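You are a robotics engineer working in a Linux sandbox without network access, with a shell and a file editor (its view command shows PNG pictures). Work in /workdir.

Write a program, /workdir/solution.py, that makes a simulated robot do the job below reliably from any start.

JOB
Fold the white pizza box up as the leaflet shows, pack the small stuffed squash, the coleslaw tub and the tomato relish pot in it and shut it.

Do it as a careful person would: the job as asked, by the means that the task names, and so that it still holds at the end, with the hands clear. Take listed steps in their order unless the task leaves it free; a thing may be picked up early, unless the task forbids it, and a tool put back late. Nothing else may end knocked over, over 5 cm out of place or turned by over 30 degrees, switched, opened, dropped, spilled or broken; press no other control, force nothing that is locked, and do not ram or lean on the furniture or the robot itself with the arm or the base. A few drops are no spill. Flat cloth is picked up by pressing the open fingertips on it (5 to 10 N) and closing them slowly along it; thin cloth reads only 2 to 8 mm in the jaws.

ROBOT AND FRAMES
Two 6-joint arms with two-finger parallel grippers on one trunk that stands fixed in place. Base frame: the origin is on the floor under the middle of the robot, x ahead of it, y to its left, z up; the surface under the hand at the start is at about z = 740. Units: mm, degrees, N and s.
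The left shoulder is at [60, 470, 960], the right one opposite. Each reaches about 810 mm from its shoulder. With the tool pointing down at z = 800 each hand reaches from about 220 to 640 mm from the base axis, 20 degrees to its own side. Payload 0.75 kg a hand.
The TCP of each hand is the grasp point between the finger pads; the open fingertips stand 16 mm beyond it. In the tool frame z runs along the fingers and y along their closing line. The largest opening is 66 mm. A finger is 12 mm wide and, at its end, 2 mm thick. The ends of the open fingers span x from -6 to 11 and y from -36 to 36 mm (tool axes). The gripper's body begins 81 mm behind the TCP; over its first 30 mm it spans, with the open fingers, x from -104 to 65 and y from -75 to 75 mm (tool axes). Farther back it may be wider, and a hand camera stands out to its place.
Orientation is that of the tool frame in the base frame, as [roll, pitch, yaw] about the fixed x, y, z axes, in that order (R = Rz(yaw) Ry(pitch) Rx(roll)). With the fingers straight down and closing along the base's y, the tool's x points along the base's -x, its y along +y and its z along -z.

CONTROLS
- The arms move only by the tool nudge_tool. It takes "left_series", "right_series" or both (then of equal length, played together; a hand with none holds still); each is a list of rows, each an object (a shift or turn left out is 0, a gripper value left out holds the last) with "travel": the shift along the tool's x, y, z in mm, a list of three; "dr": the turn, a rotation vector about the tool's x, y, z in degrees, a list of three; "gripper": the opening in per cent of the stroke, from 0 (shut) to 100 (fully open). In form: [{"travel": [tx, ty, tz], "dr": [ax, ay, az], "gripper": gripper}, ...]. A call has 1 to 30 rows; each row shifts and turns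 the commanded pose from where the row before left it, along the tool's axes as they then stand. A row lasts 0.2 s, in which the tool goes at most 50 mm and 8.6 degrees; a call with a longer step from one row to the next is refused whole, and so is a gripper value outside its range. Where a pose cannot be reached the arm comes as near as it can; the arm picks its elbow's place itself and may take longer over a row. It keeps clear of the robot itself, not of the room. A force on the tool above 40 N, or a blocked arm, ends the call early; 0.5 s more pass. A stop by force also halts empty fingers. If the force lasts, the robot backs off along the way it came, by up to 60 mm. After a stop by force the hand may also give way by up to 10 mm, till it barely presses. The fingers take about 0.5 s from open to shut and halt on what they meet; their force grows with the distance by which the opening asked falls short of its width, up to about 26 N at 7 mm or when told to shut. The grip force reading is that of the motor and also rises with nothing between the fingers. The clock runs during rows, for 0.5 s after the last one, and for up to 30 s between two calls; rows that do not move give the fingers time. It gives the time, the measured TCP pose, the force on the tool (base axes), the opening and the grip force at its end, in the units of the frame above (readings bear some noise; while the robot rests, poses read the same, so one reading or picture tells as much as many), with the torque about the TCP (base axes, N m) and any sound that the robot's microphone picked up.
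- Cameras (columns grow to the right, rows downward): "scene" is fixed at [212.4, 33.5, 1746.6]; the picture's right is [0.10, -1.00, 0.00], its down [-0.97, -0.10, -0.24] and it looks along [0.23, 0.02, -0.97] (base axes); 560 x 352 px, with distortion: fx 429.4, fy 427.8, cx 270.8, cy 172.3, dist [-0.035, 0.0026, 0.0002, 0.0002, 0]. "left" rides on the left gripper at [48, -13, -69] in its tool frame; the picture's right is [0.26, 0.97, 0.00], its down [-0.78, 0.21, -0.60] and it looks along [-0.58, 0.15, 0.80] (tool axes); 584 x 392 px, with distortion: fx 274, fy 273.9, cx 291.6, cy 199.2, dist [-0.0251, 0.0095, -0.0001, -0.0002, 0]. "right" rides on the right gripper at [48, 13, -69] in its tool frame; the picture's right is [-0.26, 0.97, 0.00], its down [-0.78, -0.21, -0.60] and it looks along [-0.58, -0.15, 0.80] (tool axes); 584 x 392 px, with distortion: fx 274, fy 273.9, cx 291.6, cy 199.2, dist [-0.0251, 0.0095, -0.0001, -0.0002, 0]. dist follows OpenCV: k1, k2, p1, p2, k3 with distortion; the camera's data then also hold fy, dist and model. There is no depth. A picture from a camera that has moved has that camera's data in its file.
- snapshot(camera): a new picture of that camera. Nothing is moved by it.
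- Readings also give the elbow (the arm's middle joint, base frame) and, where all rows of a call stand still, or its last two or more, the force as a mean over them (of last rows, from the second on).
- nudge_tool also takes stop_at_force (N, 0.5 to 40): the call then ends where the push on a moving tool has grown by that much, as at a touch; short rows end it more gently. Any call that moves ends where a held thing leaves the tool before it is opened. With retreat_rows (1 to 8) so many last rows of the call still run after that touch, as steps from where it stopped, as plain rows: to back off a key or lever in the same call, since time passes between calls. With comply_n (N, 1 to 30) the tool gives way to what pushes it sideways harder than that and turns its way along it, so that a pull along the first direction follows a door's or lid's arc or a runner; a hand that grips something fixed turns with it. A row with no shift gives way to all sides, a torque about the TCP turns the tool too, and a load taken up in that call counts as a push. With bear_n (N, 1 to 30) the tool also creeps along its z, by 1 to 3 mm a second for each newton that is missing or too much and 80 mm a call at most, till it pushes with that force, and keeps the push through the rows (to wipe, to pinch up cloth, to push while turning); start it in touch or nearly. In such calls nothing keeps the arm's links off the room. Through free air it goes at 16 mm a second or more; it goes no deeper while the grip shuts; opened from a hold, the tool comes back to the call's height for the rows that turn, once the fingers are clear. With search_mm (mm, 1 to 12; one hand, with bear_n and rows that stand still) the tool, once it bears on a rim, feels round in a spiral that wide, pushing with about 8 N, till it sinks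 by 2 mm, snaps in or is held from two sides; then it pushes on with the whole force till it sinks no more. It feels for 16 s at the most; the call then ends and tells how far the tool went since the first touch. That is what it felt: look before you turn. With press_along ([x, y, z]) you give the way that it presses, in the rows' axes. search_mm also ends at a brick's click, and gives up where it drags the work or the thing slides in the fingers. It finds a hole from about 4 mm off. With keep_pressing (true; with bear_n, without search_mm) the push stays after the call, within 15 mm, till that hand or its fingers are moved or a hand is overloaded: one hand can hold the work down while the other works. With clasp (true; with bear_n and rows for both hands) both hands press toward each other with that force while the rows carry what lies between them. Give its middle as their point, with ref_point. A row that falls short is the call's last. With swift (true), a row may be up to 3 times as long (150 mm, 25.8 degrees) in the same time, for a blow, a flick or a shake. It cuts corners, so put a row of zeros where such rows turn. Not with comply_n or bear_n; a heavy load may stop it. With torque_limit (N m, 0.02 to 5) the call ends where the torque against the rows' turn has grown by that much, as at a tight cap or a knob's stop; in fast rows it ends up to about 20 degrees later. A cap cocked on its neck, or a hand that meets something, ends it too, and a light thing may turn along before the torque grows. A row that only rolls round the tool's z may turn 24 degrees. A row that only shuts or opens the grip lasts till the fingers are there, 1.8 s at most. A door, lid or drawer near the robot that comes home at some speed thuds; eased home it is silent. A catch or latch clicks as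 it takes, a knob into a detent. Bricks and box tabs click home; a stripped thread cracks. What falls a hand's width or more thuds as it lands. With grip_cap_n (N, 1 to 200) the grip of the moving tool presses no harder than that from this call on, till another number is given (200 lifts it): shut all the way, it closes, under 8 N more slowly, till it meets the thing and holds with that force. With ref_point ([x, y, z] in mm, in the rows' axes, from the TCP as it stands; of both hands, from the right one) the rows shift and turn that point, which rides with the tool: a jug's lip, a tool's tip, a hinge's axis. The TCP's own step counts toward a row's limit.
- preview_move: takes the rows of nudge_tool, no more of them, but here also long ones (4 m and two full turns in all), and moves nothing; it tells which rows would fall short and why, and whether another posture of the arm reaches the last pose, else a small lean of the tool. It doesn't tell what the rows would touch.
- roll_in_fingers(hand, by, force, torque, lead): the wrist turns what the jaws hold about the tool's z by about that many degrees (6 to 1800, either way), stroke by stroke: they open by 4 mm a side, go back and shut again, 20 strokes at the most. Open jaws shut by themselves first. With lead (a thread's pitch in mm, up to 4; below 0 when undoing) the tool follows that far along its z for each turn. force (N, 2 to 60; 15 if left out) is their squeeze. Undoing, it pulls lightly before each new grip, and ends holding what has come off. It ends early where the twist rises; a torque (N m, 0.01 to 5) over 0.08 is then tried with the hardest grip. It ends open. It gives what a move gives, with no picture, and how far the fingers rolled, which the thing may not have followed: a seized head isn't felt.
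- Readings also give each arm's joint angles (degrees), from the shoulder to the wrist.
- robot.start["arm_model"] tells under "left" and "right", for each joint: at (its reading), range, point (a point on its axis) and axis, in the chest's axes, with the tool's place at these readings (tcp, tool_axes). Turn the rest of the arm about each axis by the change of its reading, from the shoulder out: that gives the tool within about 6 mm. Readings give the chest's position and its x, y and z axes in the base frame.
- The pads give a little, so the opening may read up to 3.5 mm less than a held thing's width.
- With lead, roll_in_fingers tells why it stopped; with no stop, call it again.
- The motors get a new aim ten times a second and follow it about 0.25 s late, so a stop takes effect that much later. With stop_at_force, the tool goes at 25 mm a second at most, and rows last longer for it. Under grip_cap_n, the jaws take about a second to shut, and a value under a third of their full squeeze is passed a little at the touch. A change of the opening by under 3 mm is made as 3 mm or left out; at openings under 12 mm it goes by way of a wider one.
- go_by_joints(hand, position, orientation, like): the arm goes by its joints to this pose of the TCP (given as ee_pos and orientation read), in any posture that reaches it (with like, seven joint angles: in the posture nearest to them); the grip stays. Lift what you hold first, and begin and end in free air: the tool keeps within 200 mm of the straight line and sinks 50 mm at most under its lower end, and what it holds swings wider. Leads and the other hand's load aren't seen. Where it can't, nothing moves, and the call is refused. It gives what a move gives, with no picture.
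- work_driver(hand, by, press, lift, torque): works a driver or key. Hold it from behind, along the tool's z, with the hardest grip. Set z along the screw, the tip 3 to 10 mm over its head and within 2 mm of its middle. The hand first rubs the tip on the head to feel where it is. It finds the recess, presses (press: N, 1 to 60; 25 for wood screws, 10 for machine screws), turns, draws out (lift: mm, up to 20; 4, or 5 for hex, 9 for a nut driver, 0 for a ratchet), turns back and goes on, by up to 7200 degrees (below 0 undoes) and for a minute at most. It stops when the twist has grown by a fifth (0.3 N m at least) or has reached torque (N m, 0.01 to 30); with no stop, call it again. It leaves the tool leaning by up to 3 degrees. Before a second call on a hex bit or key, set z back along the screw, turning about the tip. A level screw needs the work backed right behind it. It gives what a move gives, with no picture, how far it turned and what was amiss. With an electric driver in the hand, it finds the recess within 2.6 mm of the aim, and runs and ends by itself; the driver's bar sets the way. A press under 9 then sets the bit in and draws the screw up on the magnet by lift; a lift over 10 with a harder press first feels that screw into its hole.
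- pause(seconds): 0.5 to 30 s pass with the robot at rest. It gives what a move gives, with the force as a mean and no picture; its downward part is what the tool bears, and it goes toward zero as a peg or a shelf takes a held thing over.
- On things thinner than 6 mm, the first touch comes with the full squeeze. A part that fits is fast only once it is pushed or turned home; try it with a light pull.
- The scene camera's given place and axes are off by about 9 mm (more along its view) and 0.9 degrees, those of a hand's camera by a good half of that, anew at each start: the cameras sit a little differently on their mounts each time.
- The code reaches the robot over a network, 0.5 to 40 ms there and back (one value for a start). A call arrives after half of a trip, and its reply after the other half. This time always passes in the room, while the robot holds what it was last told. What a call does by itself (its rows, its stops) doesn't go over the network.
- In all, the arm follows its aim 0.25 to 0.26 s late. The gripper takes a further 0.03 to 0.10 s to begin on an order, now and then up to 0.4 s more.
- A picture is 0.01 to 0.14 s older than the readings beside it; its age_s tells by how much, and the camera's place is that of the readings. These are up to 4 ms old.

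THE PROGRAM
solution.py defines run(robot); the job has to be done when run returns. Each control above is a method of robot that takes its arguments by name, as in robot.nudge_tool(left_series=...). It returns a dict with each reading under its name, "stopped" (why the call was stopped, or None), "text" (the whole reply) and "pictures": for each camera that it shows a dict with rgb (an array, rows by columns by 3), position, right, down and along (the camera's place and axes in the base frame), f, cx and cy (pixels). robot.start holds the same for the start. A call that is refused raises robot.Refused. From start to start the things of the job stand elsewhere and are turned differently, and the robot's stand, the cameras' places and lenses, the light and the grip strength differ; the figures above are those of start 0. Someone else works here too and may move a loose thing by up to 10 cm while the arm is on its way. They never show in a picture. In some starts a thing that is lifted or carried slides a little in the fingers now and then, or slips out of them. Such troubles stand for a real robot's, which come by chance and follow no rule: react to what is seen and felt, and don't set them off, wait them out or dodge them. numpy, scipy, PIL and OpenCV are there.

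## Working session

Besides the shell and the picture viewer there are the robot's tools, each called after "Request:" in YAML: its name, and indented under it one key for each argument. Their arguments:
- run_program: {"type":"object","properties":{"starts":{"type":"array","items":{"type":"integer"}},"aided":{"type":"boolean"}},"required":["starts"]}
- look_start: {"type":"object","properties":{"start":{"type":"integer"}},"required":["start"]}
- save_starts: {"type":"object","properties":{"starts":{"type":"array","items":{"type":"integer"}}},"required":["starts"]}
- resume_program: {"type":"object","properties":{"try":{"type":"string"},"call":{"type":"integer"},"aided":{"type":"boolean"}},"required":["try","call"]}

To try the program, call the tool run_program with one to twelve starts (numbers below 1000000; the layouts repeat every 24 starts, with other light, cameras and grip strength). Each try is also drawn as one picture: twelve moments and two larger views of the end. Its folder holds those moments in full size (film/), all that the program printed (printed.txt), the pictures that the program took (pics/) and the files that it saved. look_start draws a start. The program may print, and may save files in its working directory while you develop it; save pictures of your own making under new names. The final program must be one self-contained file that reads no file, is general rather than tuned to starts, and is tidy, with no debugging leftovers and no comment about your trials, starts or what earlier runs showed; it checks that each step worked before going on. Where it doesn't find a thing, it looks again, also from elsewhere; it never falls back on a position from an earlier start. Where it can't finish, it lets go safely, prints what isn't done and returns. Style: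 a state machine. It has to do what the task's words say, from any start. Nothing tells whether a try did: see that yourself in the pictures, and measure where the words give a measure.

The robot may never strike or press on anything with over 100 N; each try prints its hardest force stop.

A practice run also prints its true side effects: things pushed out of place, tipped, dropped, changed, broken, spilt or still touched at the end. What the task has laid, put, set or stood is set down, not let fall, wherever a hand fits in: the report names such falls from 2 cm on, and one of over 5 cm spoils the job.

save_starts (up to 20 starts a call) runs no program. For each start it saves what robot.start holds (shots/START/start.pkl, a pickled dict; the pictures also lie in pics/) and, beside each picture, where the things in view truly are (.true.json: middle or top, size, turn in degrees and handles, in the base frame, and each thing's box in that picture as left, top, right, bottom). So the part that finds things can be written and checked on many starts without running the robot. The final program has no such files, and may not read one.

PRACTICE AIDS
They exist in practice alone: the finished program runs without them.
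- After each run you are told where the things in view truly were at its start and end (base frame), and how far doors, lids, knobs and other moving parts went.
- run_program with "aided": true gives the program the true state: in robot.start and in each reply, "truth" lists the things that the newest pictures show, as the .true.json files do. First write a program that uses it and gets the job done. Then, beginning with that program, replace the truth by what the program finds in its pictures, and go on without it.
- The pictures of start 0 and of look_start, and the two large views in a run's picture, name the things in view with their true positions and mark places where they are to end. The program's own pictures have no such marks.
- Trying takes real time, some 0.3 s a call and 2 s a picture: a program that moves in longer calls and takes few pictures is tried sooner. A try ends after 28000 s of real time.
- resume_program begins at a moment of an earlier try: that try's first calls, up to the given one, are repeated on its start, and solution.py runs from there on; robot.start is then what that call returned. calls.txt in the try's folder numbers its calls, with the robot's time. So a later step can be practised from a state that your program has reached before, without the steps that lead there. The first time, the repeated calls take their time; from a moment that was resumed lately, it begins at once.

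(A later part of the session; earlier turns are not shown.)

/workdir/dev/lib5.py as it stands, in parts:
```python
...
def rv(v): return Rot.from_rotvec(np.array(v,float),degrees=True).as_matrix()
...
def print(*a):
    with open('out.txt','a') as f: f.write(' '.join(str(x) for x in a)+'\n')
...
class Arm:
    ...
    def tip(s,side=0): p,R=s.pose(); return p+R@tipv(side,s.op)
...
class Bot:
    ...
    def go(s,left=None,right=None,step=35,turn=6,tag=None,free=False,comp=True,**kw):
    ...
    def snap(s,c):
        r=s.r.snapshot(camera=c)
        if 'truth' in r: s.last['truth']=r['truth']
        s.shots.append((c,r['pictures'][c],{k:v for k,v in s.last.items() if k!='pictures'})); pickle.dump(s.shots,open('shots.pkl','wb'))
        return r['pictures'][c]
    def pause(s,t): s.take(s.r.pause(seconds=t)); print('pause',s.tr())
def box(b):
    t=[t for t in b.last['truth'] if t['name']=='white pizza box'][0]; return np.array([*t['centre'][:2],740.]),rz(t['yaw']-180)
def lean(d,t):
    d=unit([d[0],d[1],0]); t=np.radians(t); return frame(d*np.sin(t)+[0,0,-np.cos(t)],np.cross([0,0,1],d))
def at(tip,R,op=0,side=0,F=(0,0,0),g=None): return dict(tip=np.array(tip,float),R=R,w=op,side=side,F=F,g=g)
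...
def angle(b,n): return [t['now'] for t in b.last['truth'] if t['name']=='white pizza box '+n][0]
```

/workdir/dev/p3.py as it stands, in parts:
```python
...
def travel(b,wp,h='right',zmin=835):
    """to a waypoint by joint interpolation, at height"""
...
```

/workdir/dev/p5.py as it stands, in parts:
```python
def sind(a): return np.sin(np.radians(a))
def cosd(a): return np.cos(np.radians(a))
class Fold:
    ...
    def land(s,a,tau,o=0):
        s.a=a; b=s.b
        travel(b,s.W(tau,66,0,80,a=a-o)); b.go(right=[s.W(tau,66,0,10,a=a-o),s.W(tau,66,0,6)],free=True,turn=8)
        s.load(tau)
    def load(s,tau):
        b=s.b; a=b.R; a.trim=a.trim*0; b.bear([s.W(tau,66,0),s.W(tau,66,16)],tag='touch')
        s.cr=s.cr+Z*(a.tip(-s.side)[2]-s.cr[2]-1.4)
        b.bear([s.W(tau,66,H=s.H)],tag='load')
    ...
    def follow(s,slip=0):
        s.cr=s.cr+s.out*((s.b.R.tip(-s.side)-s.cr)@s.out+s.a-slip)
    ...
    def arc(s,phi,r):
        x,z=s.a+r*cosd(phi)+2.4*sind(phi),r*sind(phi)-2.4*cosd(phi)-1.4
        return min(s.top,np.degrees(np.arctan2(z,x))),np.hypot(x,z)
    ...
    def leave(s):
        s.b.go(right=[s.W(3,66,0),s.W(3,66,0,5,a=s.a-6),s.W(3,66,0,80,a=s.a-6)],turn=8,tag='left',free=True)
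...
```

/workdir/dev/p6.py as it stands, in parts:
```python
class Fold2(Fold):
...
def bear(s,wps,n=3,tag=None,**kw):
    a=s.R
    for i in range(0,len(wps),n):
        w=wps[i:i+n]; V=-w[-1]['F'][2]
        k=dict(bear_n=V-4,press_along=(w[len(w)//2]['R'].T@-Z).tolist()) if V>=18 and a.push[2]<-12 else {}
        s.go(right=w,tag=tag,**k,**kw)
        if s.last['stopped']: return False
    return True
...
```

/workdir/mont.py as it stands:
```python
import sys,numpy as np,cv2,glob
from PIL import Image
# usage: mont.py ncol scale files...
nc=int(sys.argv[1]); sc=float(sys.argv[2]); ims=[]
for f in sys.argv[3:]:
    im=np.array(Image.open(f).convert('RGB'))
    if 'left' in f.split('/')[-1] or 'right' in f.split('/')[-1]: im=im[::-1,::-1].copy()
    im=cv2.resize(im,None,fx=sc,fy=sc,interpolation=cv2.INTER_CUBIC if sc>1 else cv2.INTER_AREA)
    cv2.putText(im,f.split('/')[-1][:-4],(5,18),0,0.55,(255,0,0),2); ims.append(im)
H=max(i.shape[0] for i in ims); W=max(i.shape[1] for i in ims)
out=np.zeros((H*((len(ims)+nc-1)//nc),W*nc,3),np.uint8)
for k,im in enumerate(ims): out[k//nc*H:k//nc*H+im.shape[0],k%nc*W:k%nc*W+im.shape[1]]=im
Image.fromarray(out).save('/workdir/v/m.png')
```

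```bash
cd /workdir && cat dev/p3.py dev/p5.py dev/p6.py
```

```text
Z=np.array([0,0,1.])
class Lever:
    def __init__(s,b,cr,out,side=1,V=24):
        s.b=b; s.cr=cr; s.out=out; s.ax=np.cross(out,Z); s.R=frame(-Z,out*side); s.side=side; s.V=V; s.a=0
    def W(s,tau,w,V=None,up=0,H=0,g=None,a=None):
        V=s.V if V is None else V; A=s.cr-s.out*(s.a if a is None else a)+Z*(1.4+up)
        return at(A,rv(s.ax*tau)@s.R,w,-s.side,-Z*V-s.out*H,g)
    def wid(s,tau,h,d):
        t=np.radians(tau); p=np.array([s.a+h*np.sin(t),1.4+h*np.cos(t)]); u=np.array([-np.cos(t),np.sin(t)])
        return -p@u+np.sqrt((p@u)**2-p@p+d*d)-.1*h
    def land(s,a,tau=-2.3,hi=80,o=0):
        s.a=a; b=s.b; g=b.R.goal[0]
        travel(b,s.W(tau,66,0,hi,a=a-o)); b.go(right=[s.W(tau,66,0,12,a=a-o)],free=True,turn=8)
        b.go(right=[s.W(tau,66,0,6)],free=True)
        b.go(right=[s.W(tau,66,0),s.W(tau,66)],tag='load')
    def stroke(s,d,rest,top=38,cap=10,h0=0):
        h=d*np.sin(np.radians(rest))+h0; t0=0 if rest else -2.3
        s.b.go(right=[s.W(t0,s.wid(t0,h,d),H=5,g=0)]*3+[s.W(t,s.wid(t,h,d),H=5,g=0) for t in np.linspace(t0,top,7)[1:]],turn=8,tag='stroke',grip_cap_n=cap)
    def back(s,top=38,tau=1):
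        w=s.b.R.op
        s.b.go(right=[s.W(top,w,18,H=3,g=w+4),s.W(top-7,min(66,w+16),18,H=2),s.W(top-21,66,18,H=2),s.W(tau,66,H=2)],turn=8,tag='back')
    def close(s,tau,ws,cap=14): s.b.go(right=[s.W(tau,w,20,H=5) for w in ws],tag='close',grip_cap_n=cap)
    def shift(s,a):
        s.b.go(right=[s.W(3,66,0),s.W(3,66,0,6),s.W(3,66,0,6,a=a)],free=True); s.a=a
        s.b.go(right=[s.W(3,66,0),s.W(3,66)],tag='load')
    def sweep(s,pts): s.b.go(right=[s.W(t,w,H=H) for t,w,H in pts],tag='sweep',grip_cap_n=200)
    def leave(s,pts=()):
        s.b.go(right=[s.W(t,w,18) for t,w in pts]+[s.W(3,66,14),s.W(3,66,0),s.W(3,66,0,5,a=s.a-6),s.W(3,66,0,80,a=s.a-6)],turn=8,tag='left',free=True)
def drag(b,to,yaw=0):
    C,B=box(b); R=B@DOWN; T=np.array([*to,740.]); Q=rz(yaw)@DOWN
    def W(C,R,V,up=0): return at(C+Z*(2.8+up),R,66,0,-Z*V)
    b.go(right=[W(C,R,0,60),W(C,R,0,8)],free=True)
    b.go(right=[W(C,R,0),W(C,R,14)],tag='load'); b.go(right=[W(T,Q,14)],step=15,tag='drag')
    b.go(right=[W(T,Q,0),W(T,Q,0,90)],tag='up',free=True)
def side(b,sx,fing):
    C,B=box(b); L=Lever(b,C+B@[101.5*sx,0,1.4],B@[sx,0,0],fing); d=48.6
    L.land(66-d-4); L.stroke(d,0); L.back(); L.stroke(d,21); L.back(); L.stroke(d,32); L.close(38,[29,24,20,17,17]); L.back()
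    L.shift(40); L.sweep([(15,60,3),(28,50,5),(33,42,6),(35,34,6),(35,28,6),(33,24,6),(30,22,5)]); b.pause(5); L.leave([(35,34),(28,55)])
def pick(b,Rs,p):
    """finger choice by wrist roll margin"""
    return min((1,-1),key=lambda f:max(abs(b.R.joints(p,R(f))[5]) for R in Rs))
def ear(b,sx,sy,A=(-30,25),end=122,V=26):
    C,B=box(b); O=C+B@[101.5*sx,83.3*sy,2.8]; u=B@[0,sy,0]; v=B@[-sx,0,0]; A=np.array(A,float); P=O+u*A[0]+v*A[1]
    fing=pick(b,[lambda f,t=t:frame(-Z,f*(u*np.cos(t)+v*np.sin(t))) for t in (-.9,0,.8)],P)
    def W(th,w,lean,V=V,up=0):
        t=np.radians(th); y=u*np.cos(t)+v*np.sin(t); n=v*np.cos(t)-u*np.sin(t)
        if np.cross(fing*y,-Z)@n<0: lean=lean*1.6
        return at(P+Z*(up+5*np.sin(np.radians(lean))),rv(np.cross(y,Z)*4)@frame(-unit(Z-n*np.tan(np.radians(lean))),fing*y),w,-fing,-Z*V)
    def S(ps,r,lean,V=V):
        t=np.radians(ps); e=r*np.array([np.cos(t),np.sin(t)])+4*np.array([np.sin(t),-np.cos(t)])-A
        return W(np.degrees(np.arctan2(e[1],e[0])),min(66,np.linalg.norm(e)),lean,V)
    travel(b,W(-50,66,14,0,80))
    b.go(right=[W(-50,66,14,0,8)],free=True,turn=8)
    b.go(right=[W(-50,66,14,0),W(-50,66,14)])
    b.go(right=[S(0,29,14),S(15,30,14),S(30,31,14),S(45,32,12),S(60,33,9)],turn=8,tag='ear60',grip_cap_n=200)
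    b.go(right=[S(75,34,6),S(90,35,3),S(105,36,0),S(end,37,0)],turn=8,tag='earend'); b.pause(3)
    b.go(right=[S(105,36,0),S(90,36,0),S(55,33,0),S(55,33,0,0)],turn=8)
    b.go(right=[(b.R.goal[0]+Z*80,None,66)],tag='left',free=True)
def travel(b,wp,h='right',zmin=835):
    """to a waypoint by joint interpolation, at height"""
    a=b.arms[h]; g,R=a.goal; p=wp['tip']-wp['R']@tipv(wp['side'],wp['w']); top=np.r_[g[:2],max(g[2],zmin)]
    q0,q1=a.joints(top,R),a.joints(p,wp['R']); n=int(max(np.abs(q1-q0).max()/25,1))+1
    way=[(top,None)]
    for i in range(1,n):
        x,Q=fk(h,q0+(q1-q0)*i/n); x=x+a.dp; x[2]=max(x[2],min(top[2],p[2])); way.append((x,a.dR@Q))
    b.go(**{h:way+[wp]},free=True,turn=8,step=45)
def sind(a): return np.sin(np.radians(a))
def cosd(a): return np.cos(np.radians(a))
class Fold:
    def __init__(s,b,cr,out,d,side=None,soft=10,V=27,H=2,top=47,cap=10):
        s.b=b; s.cr=cr; s.out=out; s.ax=np.cross(out,Z); s.d=d; s.soft=soft; s.V=V; s.H=H; s.top=top; s.cap=cap; s.a=0; s.hold=0; s.dV=0
        s.side=side or pick(b,[lambda f,t=t:rv(s.ax*t)@frame(-Z,out*f) for t in(0,top)],cr); s.R=frame(-Z,out*s.side)
    def W(s,tau,w,V=None,up=0,H=0,g=None,a=None):
        V=s.V if V is None else V; A=s.cr-s.out*(s.a if a is None else a)+Z*(1.4+up)
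        return at(A,rv(s.ax*tau)@s.R,w,-s.side,-Z*V-s.out*H,g)
    def span(s,phi,tau):
        """opening with the flap's edge on the outer finger"""
        h=s.d*sind(phi-tau)-s.a*sind(tau); return s.a*cosd(tau)+s.d*cosd(phi-tau)-.1*h+1.4*abs(sind(phi-tau))
    def stuck(s,rest,tau): return tau+np.degrees(np.arcsin(min(1,(s.a*sind(tau)+s.d*sind(rest))/s.d)))
    def far(s,rest): return 66-s.d*cosd(rest)+.1*s.d*sind(rest)-(4 if rest<5 else 1)
    def land(s,a,tau,o=0):
        s.a=a; b=s.b
        travel(b,s.W(tau,66,0,80,a=a-o)); b.go(right=[s.W(tau,66,0,10,a=a-o),s.W(tau,66,0,6)],free=True,turn=8)
        s.load(tau)
    def load(s,tau):
        b=s.b; a=b.R; a.trim=a.trim*0; b.bear([s.W(tau,66,0),s.W(tau,66,16)],tag='touch')
        s.cr=s.cr+Z*(a.tip(-s.side)[2]-s.cr[2]-1.4)
        b.bear([s.W(tau,66,H=s.H)],tag='load')
    def shift(s,a,tau=0):
        s.b.go(right=[s.W(tau,66,0),s.W(tau,66,0,6),s.W(tau,66,0,6,a=a)],free=True); s.a=a
        s.load(tau)
    def follow(s,slip=0):
        s.cr=s.cr+s.out*((s.b.R.tip(-s.side)-s.cr)@s.out+s.a-slip)
    def stroke(s,rest,goal,slack=11):
        b=s.b; top=s.top if rest>5 else s.top-3; t0=0 if rest>5 else -2.3; ts=np.linspace(t0,top,10); slides=s.stuck(rest,top)>top+42
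        path=[(t,s.span(min(goal,s.stuck(rest,t),t+max(45,rest+(goal-top-rest)*t/top)),t)) for t in ts]
        b.bear([s.W(*path[0],H=s.H,g=path[0][1]-slack)]*3,grip_cap_n=s.cap,tag='grip')
        b.bear([s.W(t,w-2,H=s.H,g=w-slack) for t,w in path[1:]],tag='stroke')
        phi=s.stuck(rest,top)
        if slides and goal>100:
            w=s.span(goal,top); b.go(right=[s.W(top,x,H=s.H) for x in np.linspace(b.R.op,w,5)[1:]]+[s.W(top,w,H=s.H)],tag='close',grip_cap_n=14)
            ph=np.arange(top,top+100.); phi=ph[np.argmin(abs(s.span(ph,top)-b.R.op))]
        if s.hold: b.pause(s.hold)
        w=b.R.op
        b.go(right=[s.W(top,w,22,g=w+4)]+[s.W(t,66-max(0,62-w)*max(0,t/top)**(1.4 if rest>5 else 4),20) for t in np.linspace(top,0,7)[1:-1]]+[s.W(0,66,18)],turn=8,tag='back %.0f'%phi)
        return phi
    def arc(s,phi,r):
        x,z=s.a+r*cosd(phi)+2.4*sind(phi),r*sind(phi)-2.4*cosd(phi)-1.4
        return min(s.top,np.degrees(np.arctan2(z,x))),np.hypot(x,z)
    def sweep(s,goal,r=28,hold=2):
        b=s.b; pts=[(15,62),(28,54)]+[s.arc(p,r) for p in np.linspace(110,goal,6)]
        b.go(right=[s.W(t,w,26,H=s.H) for t,w in pts],tag='sweep',grip_cap_n=200); b.pause(hold)
        b.go(right=[s.W(t,min(66,w+3),18) for t,w in pts[-2::-1]]+[s.W(3,66,14)],turn=8,tag='back')
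    def flatten(s,r=30,hold=3):
        b=s.b; pts=[(15,62),(28,54)]+[s.arc(p,r) for p in np.linspace(110,150,4)]
        if not b.bear([s.W(t,w,24,H=s.H) for t,w in pts],tag='sweep',grip_cap_n=200): return
        def O(phi,tau,w,V,H=0,up=0): return at(s.cr+s.out*(r*cosd(phi)+2.4*sind(phi))+Z*(r*sind(phi)-2.4*cosd(phi)+up),rv(s.ax*tau)@s.R,w,s.side,-Z*V-s.out*H)
        b.go(right=[O(155,14,38,20,4),O(178,-3,42,22,2)],tag='flat'); b.pause(hold)
        b.go(right=[O(160,-3,42,12,2),O(135,-3,46,5,2),O(110,-3,50,0),O(85,-3,56,0),O(70,0,66,0,up=8),O(70,0,66,0,up=60)],step=10,tag='left',free=True)
    def leave(s):
        s.b.go(right=[s.W(3,66,0),s.W(3,66,0,5,a=s.a-6),s.W(3,66,0,80,a=s.a-6)],turn=8,tag='left',free=True)
    def ratchet(s,goal,rest=0,look=None):
        s.land(s.far(rest),-2.3 if rest<5 else 0,0 if rest<5 else 8)
        for i in range(6):
            phi=s.stroke(rest,goal); rest=.56*(phi-s.soft); s.follow(6)
            if look: s.cr=np.r_[look()[:2],s.cr[2]]
            if phi>goal-12: break
            s.shift(s.far(rest))
        return rest
def lock(b,al,de,X=-10,r=42):
    C,B=box(b); out=B@[0,1,0]; ax=np.cross(out,Z); R=frame(-Z,out)
    y0=86.6+49*cosd(al)+r*cosd(de)+2.4*sind(de); z0=1.4+49*sind(al)+r*sind(de)-2.4*cosd(de)
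    def W(y,z,tau,w,V=0,g=None): return at(C+B@[X,y,z],rv(ax*tau)@R,w,-1,-Z*V,g)
    travel(b,W(y0+6,z0+35,-35,66)); b.go(right=[W(y0+4,z0+5,-35,66)],free=True,tag='pre')
    b.go(right=[W(y0,z0,-35,66,1),W(y0-10,z0-4,-35,60,2)],step=6,tag='1',grip_cap_n=200)
    b.go(right=[W(72,68,-35,44,4)],step=6,tag='2')
    b.go(right=[W(60,60,-28,40,6)],step=6,tag='3')
    b.go(right=[W(52,51,-20,38,8)],step=6,tag='3b')
    b.go(right=[W(50,40,-13,36,8)],step=6,tag='4')
    if b.R.F[2]>22: return
    b.go(right=[W(52,29,-7,33,8),W(57,21,0,28,6)],step=6,tag='5')
    if b.last['stopped']: return
    b.go(right=[W(64,15,2,21,5),W(70,13,4,14,4)],step=6,tag='6')
    b.go(right=[W(77,12,5,8,4,g=0)]*4,step=6,tag='7'); b.snap('right')
    b.go(right=[W(72,14,3,20)],tag='open'); b.go(right=[W(60,14,0,44),W(60,85,0,44),W(50,100,0,66)],tag='up',free=True)
class Fold2(Fold):
    def first(s,cap=12):
        b=s.b; a=b.R; s.a=s.far(0); a.trim=a.trim*0
        travel(b,s.W(-7,66,0,80)); b.go(right=[s.W(-7,66,0,16),s.W(-7,66,0,11)],free=True,turn=8)
        b.bear([s.W(-7,66,0,5),s.W(-7,66,20,5)]); zo=a.tip(s.side)[2]
        b.bear([s.W(1,66,20)]); zi=a.tip(-s.side)[2]
        s.cr=np.r_[s.cr[:2],zi-1.4]; t0=-np.degrees((zi-zo)/66); print('rock',zo,zi,t0)
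        b.bear([s.W(t0,66,H=s.H)],tag='load'); s.t0=t0; s.cap=cap
    def stroke(s,rest,goal,slack=11,top=None):
        b=s.b; top=top or (s.top if rest>5 else s.top-3); t0=0 if rest>5 else s.t0; ts=np.linspace(t0,top,10); slides=s.stuck(rest,top)>top+42
        path=[(t,s.span(min(goal,s.stuck(rest,t),t+max(45,rest+(goal-top-rest)*t/top)),t)) for t in ts]
        b.bear([s.W(*path[0],H=s.H,g=path[0][1]-slack)]*3,grip_cap_n=s.cap,tag='grip')
        b.bear([s.W(t,w-2,H=s.H,g=w-slack) for t,w in path[1:]],tag='stroke')
        phi=s.stuck(rest,top)
        if slides and goal>100:
            w=s.span(goal,top); b.go(right=[s.W(top,x,H=s.H) for x in np.linspace(b.R.op,w,5)[1:]]+[s.W(top,w,H=s.H)],tag='close',grip_cap_n=14)
        w=b.R.op
        b.go(right=[s.W(top,w,22,g=w+4)]+[s.W(t,66-max(0,62-w)*max(0,t/top)**(1.4 if rest>5 else 4),20) for t in np.linspace(top,0,7)[1:-1]]+[s.W(0,66,18)],turn=8,tag='back %.0f'%phi)
def bear(s,wps,n=3,tag=None,**kw):
    a=s.R
    for i in range(0,len(wps),n):
        w=wps[i:i+n]; V=-w[-1]['F'][2]
        k=dict(bear_n=V-4,press_along=(w[len(w)//2]['R'].T@-Z).tolist()) if V>=18 and a.push[2]<-12 else {}
        s.go(right=w,tag=tag,**k,**kw)
        if s.last['stopped']: return False
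    return True
Bot.bear=bear
def slide(b,to,yaw=0):
    C,B=box(b); T=np.array([*to,740.]); Q=rz(yaw)
    def W(C,B,z,w,g=None): return at(C+B@[0,83,z],B@DOWN,w,0,g=g)
    travel(b,W(C,B,90,40)); b.go(right=[W(C,B,28,40)],free=True); b.go(right=[W(C,B,28,9,0)]*3,grip_cap_n=200)
    b.go(right=[W(T,Q,29,9,0)],step=25,tag='slid'); b.go(right=[W(T,Q,29,40)]*2+[W(T,Q,90,66)],free=True)
def over(b,name,cr,out,d,goal):
    C,B=box(b); L=Fold2(b,C+B@[*cr,1.4],B@[*out,0],d,H=2); L.cap=11
    for i in range(4):
        rest=angle(b,name); C,B=box(b); L.cr=np.r_[(C+B@[*cr,0])[:2],L.cr[2]]; A=min(L.far(rest)-2,48)
        if i: L.shift(A)
        else: L.land(A,0,6)
        C,B=box(b); L.a=(C+B@[*cr,0]-b.R.tip(-L.side))@L.out; L.follow(0); print('a',L.a,rest)
        if rest>52: L.sweep(goal,27,8); break
        L.stroke(rest,125)
    L.leave(); b.snap('right')
```

```bash
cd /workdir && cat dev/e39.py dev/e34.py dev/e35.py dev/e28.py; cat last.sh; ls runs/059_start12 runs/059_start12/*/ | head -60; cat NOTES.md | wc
```

```text
def main(b):
    b.snap('scene'); slide(b,(425,-115),4); b.snap('scene')
    over(b,'right lid wing',(-97.3,-232),(-1,0),40.2,170)
    over(b,'left lid wing',(97.3,-232),(1,0),40.2,170)
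    over(b,'lid flap',(0,-298.7),(0,-1),40.5,178)
def main(b):
    b.snap('right'); b.go(right=[(b.R.goal[0]+[10,10,25],None,66)],free=True)
    al=angle(b,'front wall'); de=al+angle(b,'wall top')+angle(b,'inner wall'); X=-10; r=46; a=b.R
    C,B=box(b); out=B@[0,1,0]; ax=np.cross(out,Z); R=frame(-Z,out)
    y0=86.6+49*cosd(al)+r*cosd(de)+2.4*sind(de); z0=1.4+49*sind(al)+r*sind(de)-2.4*cosd(de)
    def W(y,z,tau,w,V=0,H=0,g=None,side=-1): return at(C+B@[X,y,z],rv(ax*tau)@R,w,side,-Z*V-out*H,g)
    def G(w,tag,cap=200,step=6):
        b.go(right=w,step=step,tag=tag,grip_cap_n=cap); c,Q=box(b); print('     tips in box',Q.T@(a.tip(-1)-c),Q.T@(a.tip(1)-c))
    def here(side): return (B.T@(a.tip(side)-C))[1:]
    b.go(right=[W(y0+22,z0+35,-20,66),W(y0+12,z0+2,-20,66)],free=True,tag='pre')
    G([W(y0,z0,-20,66,0),W(85,76,-20,66,1,1),W(60,68,-20,66,2,1)],'2')
    G([W(40,58,-15,66,4,2),W(36,52,-12,66,14,3)],'jam')
    y,z=here(-1); a.settle(14); z=z
    G([W(y,z,-12,w,14,2) for w in (60,54,48,44,40,40,40,40)],'feel',cap=4)
    wc=a.op
    G([W(y,z,-12,wc+4,14,2),W(y,z,7,wc+4,14,2),W(y,z,7,wc-7,14,2),W(y,z,7,wc-7,14,2),W(y,z,0,wc-7,16,2)],'land')
    w=wc-7; y,z=here(1); z-=0
    G([W(y,z,-3,w,24,6,side=1),W(y-3,z,-12,w,24,9,side=1)],'shift')
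    G([W(y-7,z,-16,w,24,9,side=1)]*2,'free')
    G([W(y-7,z,0,w,22,7,side=1),W(y-7,z,8,w,18,5,side=1)],'flat')
    y,z=here(-1); a.settle(14); w=a.op
    G([W(y,z-2,18,w,13,2),W(y,z-2,18,w+16,13,2),W(y,z-2,18,w+16,13,2),W(y,z-4,0,w+12,13,2)],'over')
    y,z=here(-1); print('y z',y,z); r=np.hypot(w-2,0); y0=y+np.sqrt(max(1,r*r-(51.8-z)**2))
    def A(de,tau,V,m=0,g=None): return W(y0+r*cosd(de)+1.4*sind(de),50.4+r*sind(de)-1.4*cosd(de),tau,8.2-r*cosd(de)-1.4*sind(de)+m,V,0,g)
    G([A(210,0,13,2),A(220,1,13,1)],'220')
    G([A(230,2,12,0),A(240,2,11,-1)],'240')
    G([A(250,3,9,-2),A(260,4,7,-2)],'260')
    G([A(270,5,6,0,0)]*5,'squeeze'); print([l for l in b.last['text'].split('\n') if 'sound' in l]); b.snap('right')
    G([A(270,5,0,14)]*3,'open'); b.go(right=[(a.goal[0]+Z*80,None,30)],tag='up',step=20); b.pause(3); b.snap('right')
def main(b):
    a=b.R; C,B=box(b); out=B@[0,1,0]; ax=np.cross(out,Z); p0,R0=a.pose(); t0=a.tip()
    a.grip=0
    def G(z,tau,tag):
        b.go(right=[at(t0+Z*z,rv(ax*tau)@R0,25,0,g=0)]*4,step=4,turn=4,tag=tag,grip_cap_n=200); print('   ',[angle(b,n) for n in('front wall','wall top','inner wall')],[l for l in b.last['text'].split('\n') if 'sound' in l])
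    b.snap('right')
    G(6,0,'up6'); G(14,0,'up14'); G(14,-8,'t-8'); G(14,-16,'t-16'); G(14,0,'t0'); G(14,8,'t8'); G(14,-8,'t-8'); G(14,0,'t0')
    b.snap('right')
def front(b,X=-10):
    C,B=box(b); L=Fold(b,C+B@[X,86.6,1.4],B@[0,1,0],51,1)
    L.land(11,-2.3,14); L.stroke(0,88)
    C,B=box(b); L.cr=np.r_[(C+B@[X,86.6,1.4])[:2],L.cr[2]]; L.shift(L.far(20))
    top=45; ts=np.linspace(0,top,10); path=[(t,L.span(min(86,L.stuck(20,t),t+45),t)) for t in ts]
    b.bear([L.W(*path[0],H=2,g=path[0][1]-11)]*3,grip_cap_n=10,tag='grip')
    b.bear([L.W(t,w-2,H=2,g=w-11) for t,w in path[1:]],tag='stroke')
    C,B=box(b); print('a',(L.cr-b.R.tip(-1))@L.out,(C+B@[X,86.6,1.4]-b.R.tip(-1))@L.out)
    L.a=(C+B@[X,86.6,1.4]-b.R.tip(-1))@L.out-1; L.follow(1)
    if not b.bear([L.W(t,L.span(86,t),H=3) for t in (45,40,33,26)],2,tag='up',grip_cap_n=14): return
    b.bear([L.W(t,L.span(88,t),H=4) for t in (19,12,6,3)],2,tag='unset'); b.pause(8)
    b.go(right=[L.W(3,40,18),L.W(3,66,14)],tag='open')
    b.go(right=[L.W(3,66,0),L.W(-5,66,0,5,a=L.a-4),L.W(-20,66,0,70,a=L.a-30),L.W(-20,66,0,100,a=L.a-45)],tag='left',free=True)
def lock(b,al,de,X=-10,r=30,slide=12):
    C,B=box(b); out=B@[0,1,0]; ax=np.cross(out,Z); R=frame(-Z,out)
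    y0=86.6+49*cosd(al)+r*cosd(de)+2.4*sind(de); z0=1.4+49*sind(al)+r*sind(de)-2.4*cosd(de)
    def W(y,z,tau,w,V=0,H=0,g=None): return at(C+B@[X,y,z],rv(ax*tau)@R,w,-1,-Z*V-out*H,g)
    print('y0',y0,z0)
    b.go(right=[W(y0+22,z0+35,-20,66),W(y0+12,z0+2,-20,66)],free=True,tag='pre')
    b.go(right=[W(y0,z0,-20,66,0),W(88-slide*.3,66,-20,66,3,2)],step=6,tag='1',grip_cap_n=200)
    b.go(right=[W(76-slide*.7,61,-20,60,5,3)],step=6,tag='2')
    b.go(right=[W(63-slide,54,-20,50,7,4)],step=6,tag='3')
    b.go(right=[W(58-slide,47,-14,42,12,4)],step=6,tag='4')
    if b.R.F[2]>28: return
    b.go(right=[W(56-slide,39,-5,37,14,2)],step=6,tag='5')
    if b.R.F[2]>28: return
    b.go(right=[W(57-slide,24,8,31,12)],step=6,tag='6')
    if b.R.F[2]>28: return
    b.go(right=[W(65-slide,14,8,22,8)],step=6,tag='7')
    b.go(right=[W(77-slide,12,7,8,4,g=0)]*4,step=6,tag='8')
    b.go(right=[W(72-slide,14,3,20)],tag='open'); b.go(right=[W(60-slide,14,0,44),W(60-slide,85,0,44),W(50,100,0,66)],tag='up',free=True)
def main(b):
    b.snap('right'); b.go(right=[(b.R.goal[0]+[10,0,20],None,55)],free=True)
    front(b)
    b.snap('right')
    if angle(b,'front wall')<40: return
    lock(b,angle(b,'front wall'),angle(b,'front wall')+angle(b,'wall top')+angle(b,'inner wall'))
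    b.snap('right')
#!/bin/bash
# show out.txt of last run and montage of its pictures
cd /workdir; d=$(ls -d runs/* | tail -1); echo $d; cat $d/out.txt; python3 mont.py ${1:-3} ${2:-0.8} $(ls $d/pics/*.png | grep -v '/000_')
runs/059_start12:
calls.txt
film
film.png
log.pkl
out.txt
pics
printed.txt
shots.pkl
solution.py

runs/059_start12/film/:
00_364s.png
01_384s.png
02_406s.png
03_428s.png
04_451s.png
05_455s.png
06_455s.png
07_464s.png
08_490s.png
09_519s.png
10_548s.png
11_550s.png

runs/059_start12/pics/:
300_right.json
300_right.png
301_scene.json
301_scene.png
307_scene.json
307_scene.png
316_right.json
316_right.png
336_right.json
336_right.png
346_right.json
346_right.png
     46    1417    8764
```

View /workdir/start0/pics/000_scene.png

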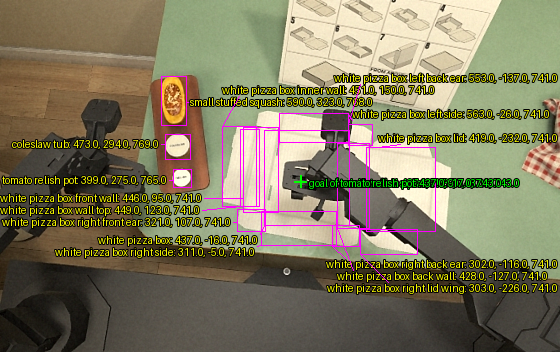

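View /workdir/runs/059_start12/film.png

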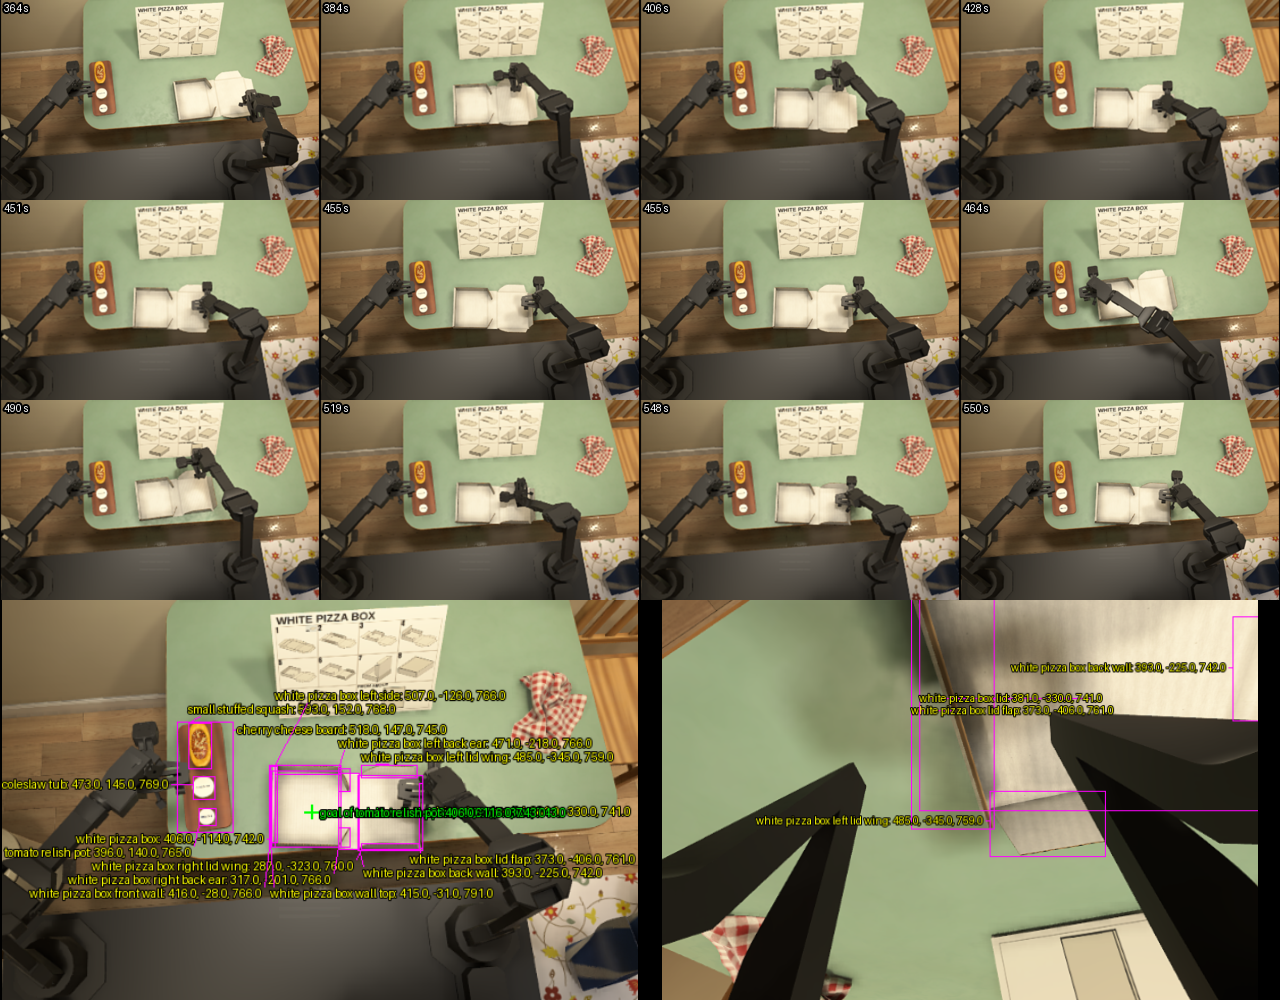

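```bash
cd /workdir; cat runs/059_start12/out.txt | tail -30; python3 -c "
import json
for t in json.load(open('shots/12/pics/000_scene.true.json')) if False else []: print(t)
"; ls shots/12 shots/12/pics
```

```text
load r e [-0.2 -0.4 -0.5] tips [319.3 -360.2 742.1] [384.3 -357.1 742.4] F [-4.5 -0.7 29.5] op 65.1 0.0 box 427,-122,742 3 0
a 42.345443613133234 54.6
sweep r e [-1.4 -2.6 -0.2] tips [366.4 -359.9 748.4] [382.9 -359.2 742.5] F [0.8 -0.5 18.6] op 17.6 1.0 rlw=164 box 427,-122,742 3 0
pause box 427,-121,742 3 0
back r e [-1.7 -0.2 0.2] tips [317.0 -359.6 746.7] [382.0 -357.2 742.7] F [-0.6 0.1 10.7] op 65.1 0.1 rlw=98 box 427,-121,742 3 0
left r e [-1.3 1.7 -2.3] tips [311.3 -358.6 823.7] [377.1 -355.1 820.7] F [0.2 0.7 -1.7] op 65.9 0.0 box 428,-121,742 3 0
touch r e [0.2 -0.8 -0.1] tips [508.0 -349.8 742.7] [573.4 -346.6 742.7] F [5.5 0.8 19.9] op 65.5 0.1 box 428,-121,742 3 0
load r e [0.3 -0.9 -0.2] tips [508.1 -349.9 742.5] [573.5 -346.7 742.5] F [10.6 1.8 30.6] op 65.5 0.1 box 428,-121,742 3 0
a 29.270528657676614 28.9
grip r e [0.6 -0.8 0.0] tips [507.7 -349.9 742.7] [572.7 -346.6 742.7] F [14.2 3.1 21.4] op 65.1 11.4 box 428,-121,742 3 0
stroke r e [-5.6 -1.0 -0.5] tips [505.3 -350.1 743.2] [552.0 -347.5 755.8] F [4.4 1.1 20.0] op 48.4 6.4 llw=57 box 419,-121,742 2 0
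stroke r e [-2.3 1.8 0.4] tips [507.7 -347.1 744.3] [540.0 -345.5 763.9] F [6.5 1.7 15.8] op 37.8 6.5 llw=81 box 419,-121,742 2 0
stroke r e [-6.2 3.4 -3.7] tips [505.6 -345.4 743.1] [515.6 -344.9 753.5] F [-0.2 4.6 25.5] op 14.4 0.0 llw=129 box 419,-122,742 2 0
close r e [-3.5 3.7 -1.1] tips [505.8 -345.4 742.8] [522.5 -344.3 760.8] F [-4.5 1.0 28.4] op 24.6 0.0 llw=115 box 419,-122,742 2 0
back 137 r e [-0.6 -0.6 1.4] tips [508.3 -350.3 742.7] [574.0 -345.6 745.5] F [-2.1 -0.9 22.0] op 65.9 0.1 llw=66 box 419,-122,742 2 0
touch r e [-3.6 -0.6 0.3] tips [473.0 -353.7 742.7] [538.8 -350.2 743.3] F [3.0 -0.5 23.1] op 65.9 0.0 box 415,-121,742 1 0
load r e [-4.1 -0.7 0.1] tips [473.1 -353.7 742.5] [537.7 -350.3 743.0] F [6.1 0.2 28.0] op 64.7 0.1 box 415,-121,742 1 0
a 43.34913095443499 65.5
STOP stopped in row 11 (right hand): the force on the tool passed its limit at 40 N (the readings are from after the stop); the commanded pose is now the measured one []
sweep r e [0.0 0.0 0.0] tips [477.8 -349.4 744.2] [500.9 -348.1 763.8] F [-0.6 0.1 4.5] op 30.4 0.2 llw=124 box 416,-122,742 0 0 stopped in row 11 (right hand): the force on the tool passed its limit at 40 N (the readings are from after the stop); the commanded pose is now the measured one
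pause llw=73 box 407,-115,742 -6 0
back r e [-0.6 -1.3 1.6] tips [473.8 -354.5 743.0] [538.1 -350.9 749.1] F [2.4 -1.3 13.9] op 64.7 0.0 llw=67 box 406,-115,742 -7 0
left r e [-7.0 -2.5 -2.2] tips [472.4 -355.1 819.7] [538.1 -352.2 824.8] F [-1.3 0.5 -2.4] op 65.9 0.0 box 406,-115,742 -7 0
touch r e [6.3 2.2 -0.2] tips [381.6 -361.6 742.7] [374.1 -427.1 742.5] F [-1.9 -1.0 21.0] op 65.9 0.2 box 406,-115,742 -7 0
load r e [6.2 2.4 -0.2] tips [381.6 -361.6 742.6] [373.9 -426.6 742.3] F [1.1 -3.3 25.3] op 65.5 0.0 box 406,-115,742 -7 0
a 50.97238378310083 68.7
sweep r e [5.2 -2.4 1.1] tips [381.2 -363.4 743.6] [378.3 -387.4 745.8] F [4.6 -1.5 12.8] op 24.2 2.0 lf=172 box 406,-115,742 -7 0
pause box 406,-115,742 -7 0
back r e [5.0 -2.5 0.9] tips [380.6 -364.2 743.3] [373.1 -428.4 747.4] F [0.6 -1.6 7.8] op 64.7 0.1 lf=103 box 406,-115,741 -7 0
left r e [2.1 -0.6 3.9] tips [377.6 -367.7 826.5] [369.1 -432.5 830.0] F [0.1 0.6 -3.0] op 65.5 0.0 fw=89 box 406,-114,742 -6 0
shots/12:
pics
start.pkl

shots/12/pics:
000_left.json
000_left.png
000_left.true.json
000_right.json
000_right.png
000_right.true.json
000_scene.json
000_scene.png
000_scene.true.json
```

```bash
cd /workdir && cat > dev/p7.py <<'EOF'
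def lidpt(t,r,off):
    d=np.array([0,-cosd(t),sind(t)]); n=np.array([0,sind(t),cosd(t)]); w=min(t,90)
    return np.array([0,-86.6-49*cosd(w),1.4+49*sind(w)])+r*d+off*n
def anchor(b,X=-20,Y=25,t=24,V=16):
    C,B=box(b); P=C+B@[X,Y,2.8]; R=lean(B@[.35,-1,0],t)
    travel(b,at(P+Z*90,R,0),'left'); b.go(left=[at(P+Z*10,R,0)],free=True)
    b.go(left=[at(P,R,0),at(P,R,0,F=-Z*V)],tag='anchor')
def lift(b,top=55):
    C,B=box(b); f=angle(b,'lid flap'); ax=B@[1,0,0]; R0=lean(B@[1,0,0],0)
    def W(t,tilt,w,dep=10,g=None): return at(C+B@lidpt(t,163.1+(40.5-dep)*cosd(f),(40.5-dep)*sind(f)),rv(-ax*tilt)@R0,w,0,g=g)
    travel(b,W(0,-5,40,-50)); b.go(right=[W(0,-5,40)],free=True)
    b.go(right=[W(0,-5,3,g=0)]*4,grip_cap_n=10,tag='pinch')
    for ts in((10,20),(30,40),(50,top)): b.go(right=[W(t,-5+t*.72,3,g=0) for t in ts],step=20,tag='lift')
    b.pause(3)
    b.go(right=[W(top,-5+top*.72,40)]*2+[W(top,-5+top*.72,40,-30)],tag='open')
    b.go(right=[(b.R.goal[0]+B@[0,-60,60],lean(B@[1,0,0],0))],tag='away',free=True)
EOF
cat > dev/e40.py <<'EOF'
def main(b):
    b.snap('scene')
    C,B=box(b); L=Fold2(b,C+B@[97.3,-232,1.4],B@[1,0,0],40.2,H=2); L.land(44,0,6)
    C,B=box(b); L.a=(C+B@[97.3,-232,0]-b.R.tip(-L.side))@L.out; L.follow(0); print('a',L.a)
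    pts=[(15,62),(28,54)]+[L.arc(p,27) for p in np.linspace(110,168,6)]
    b.bear([L.W(t,w,21,H=2) for t,w in pts],tag='sweep',grip_cap_n=200); b.pause(8)
    b.go(right=[L.W(t,min(66,w+3),18) for t,w in pts[-2::-1]]+[L.W(3,66,14)],turn=8,tag='back'); L.leave()
    anchor(b); lift(b); b.snap('scene')
EOF
cat dev/lib5.py dev/p3.py dev/p5.py dev/p6.py dev/p7.py dev/e40.py > solution.py
```

```text
(no output)
```

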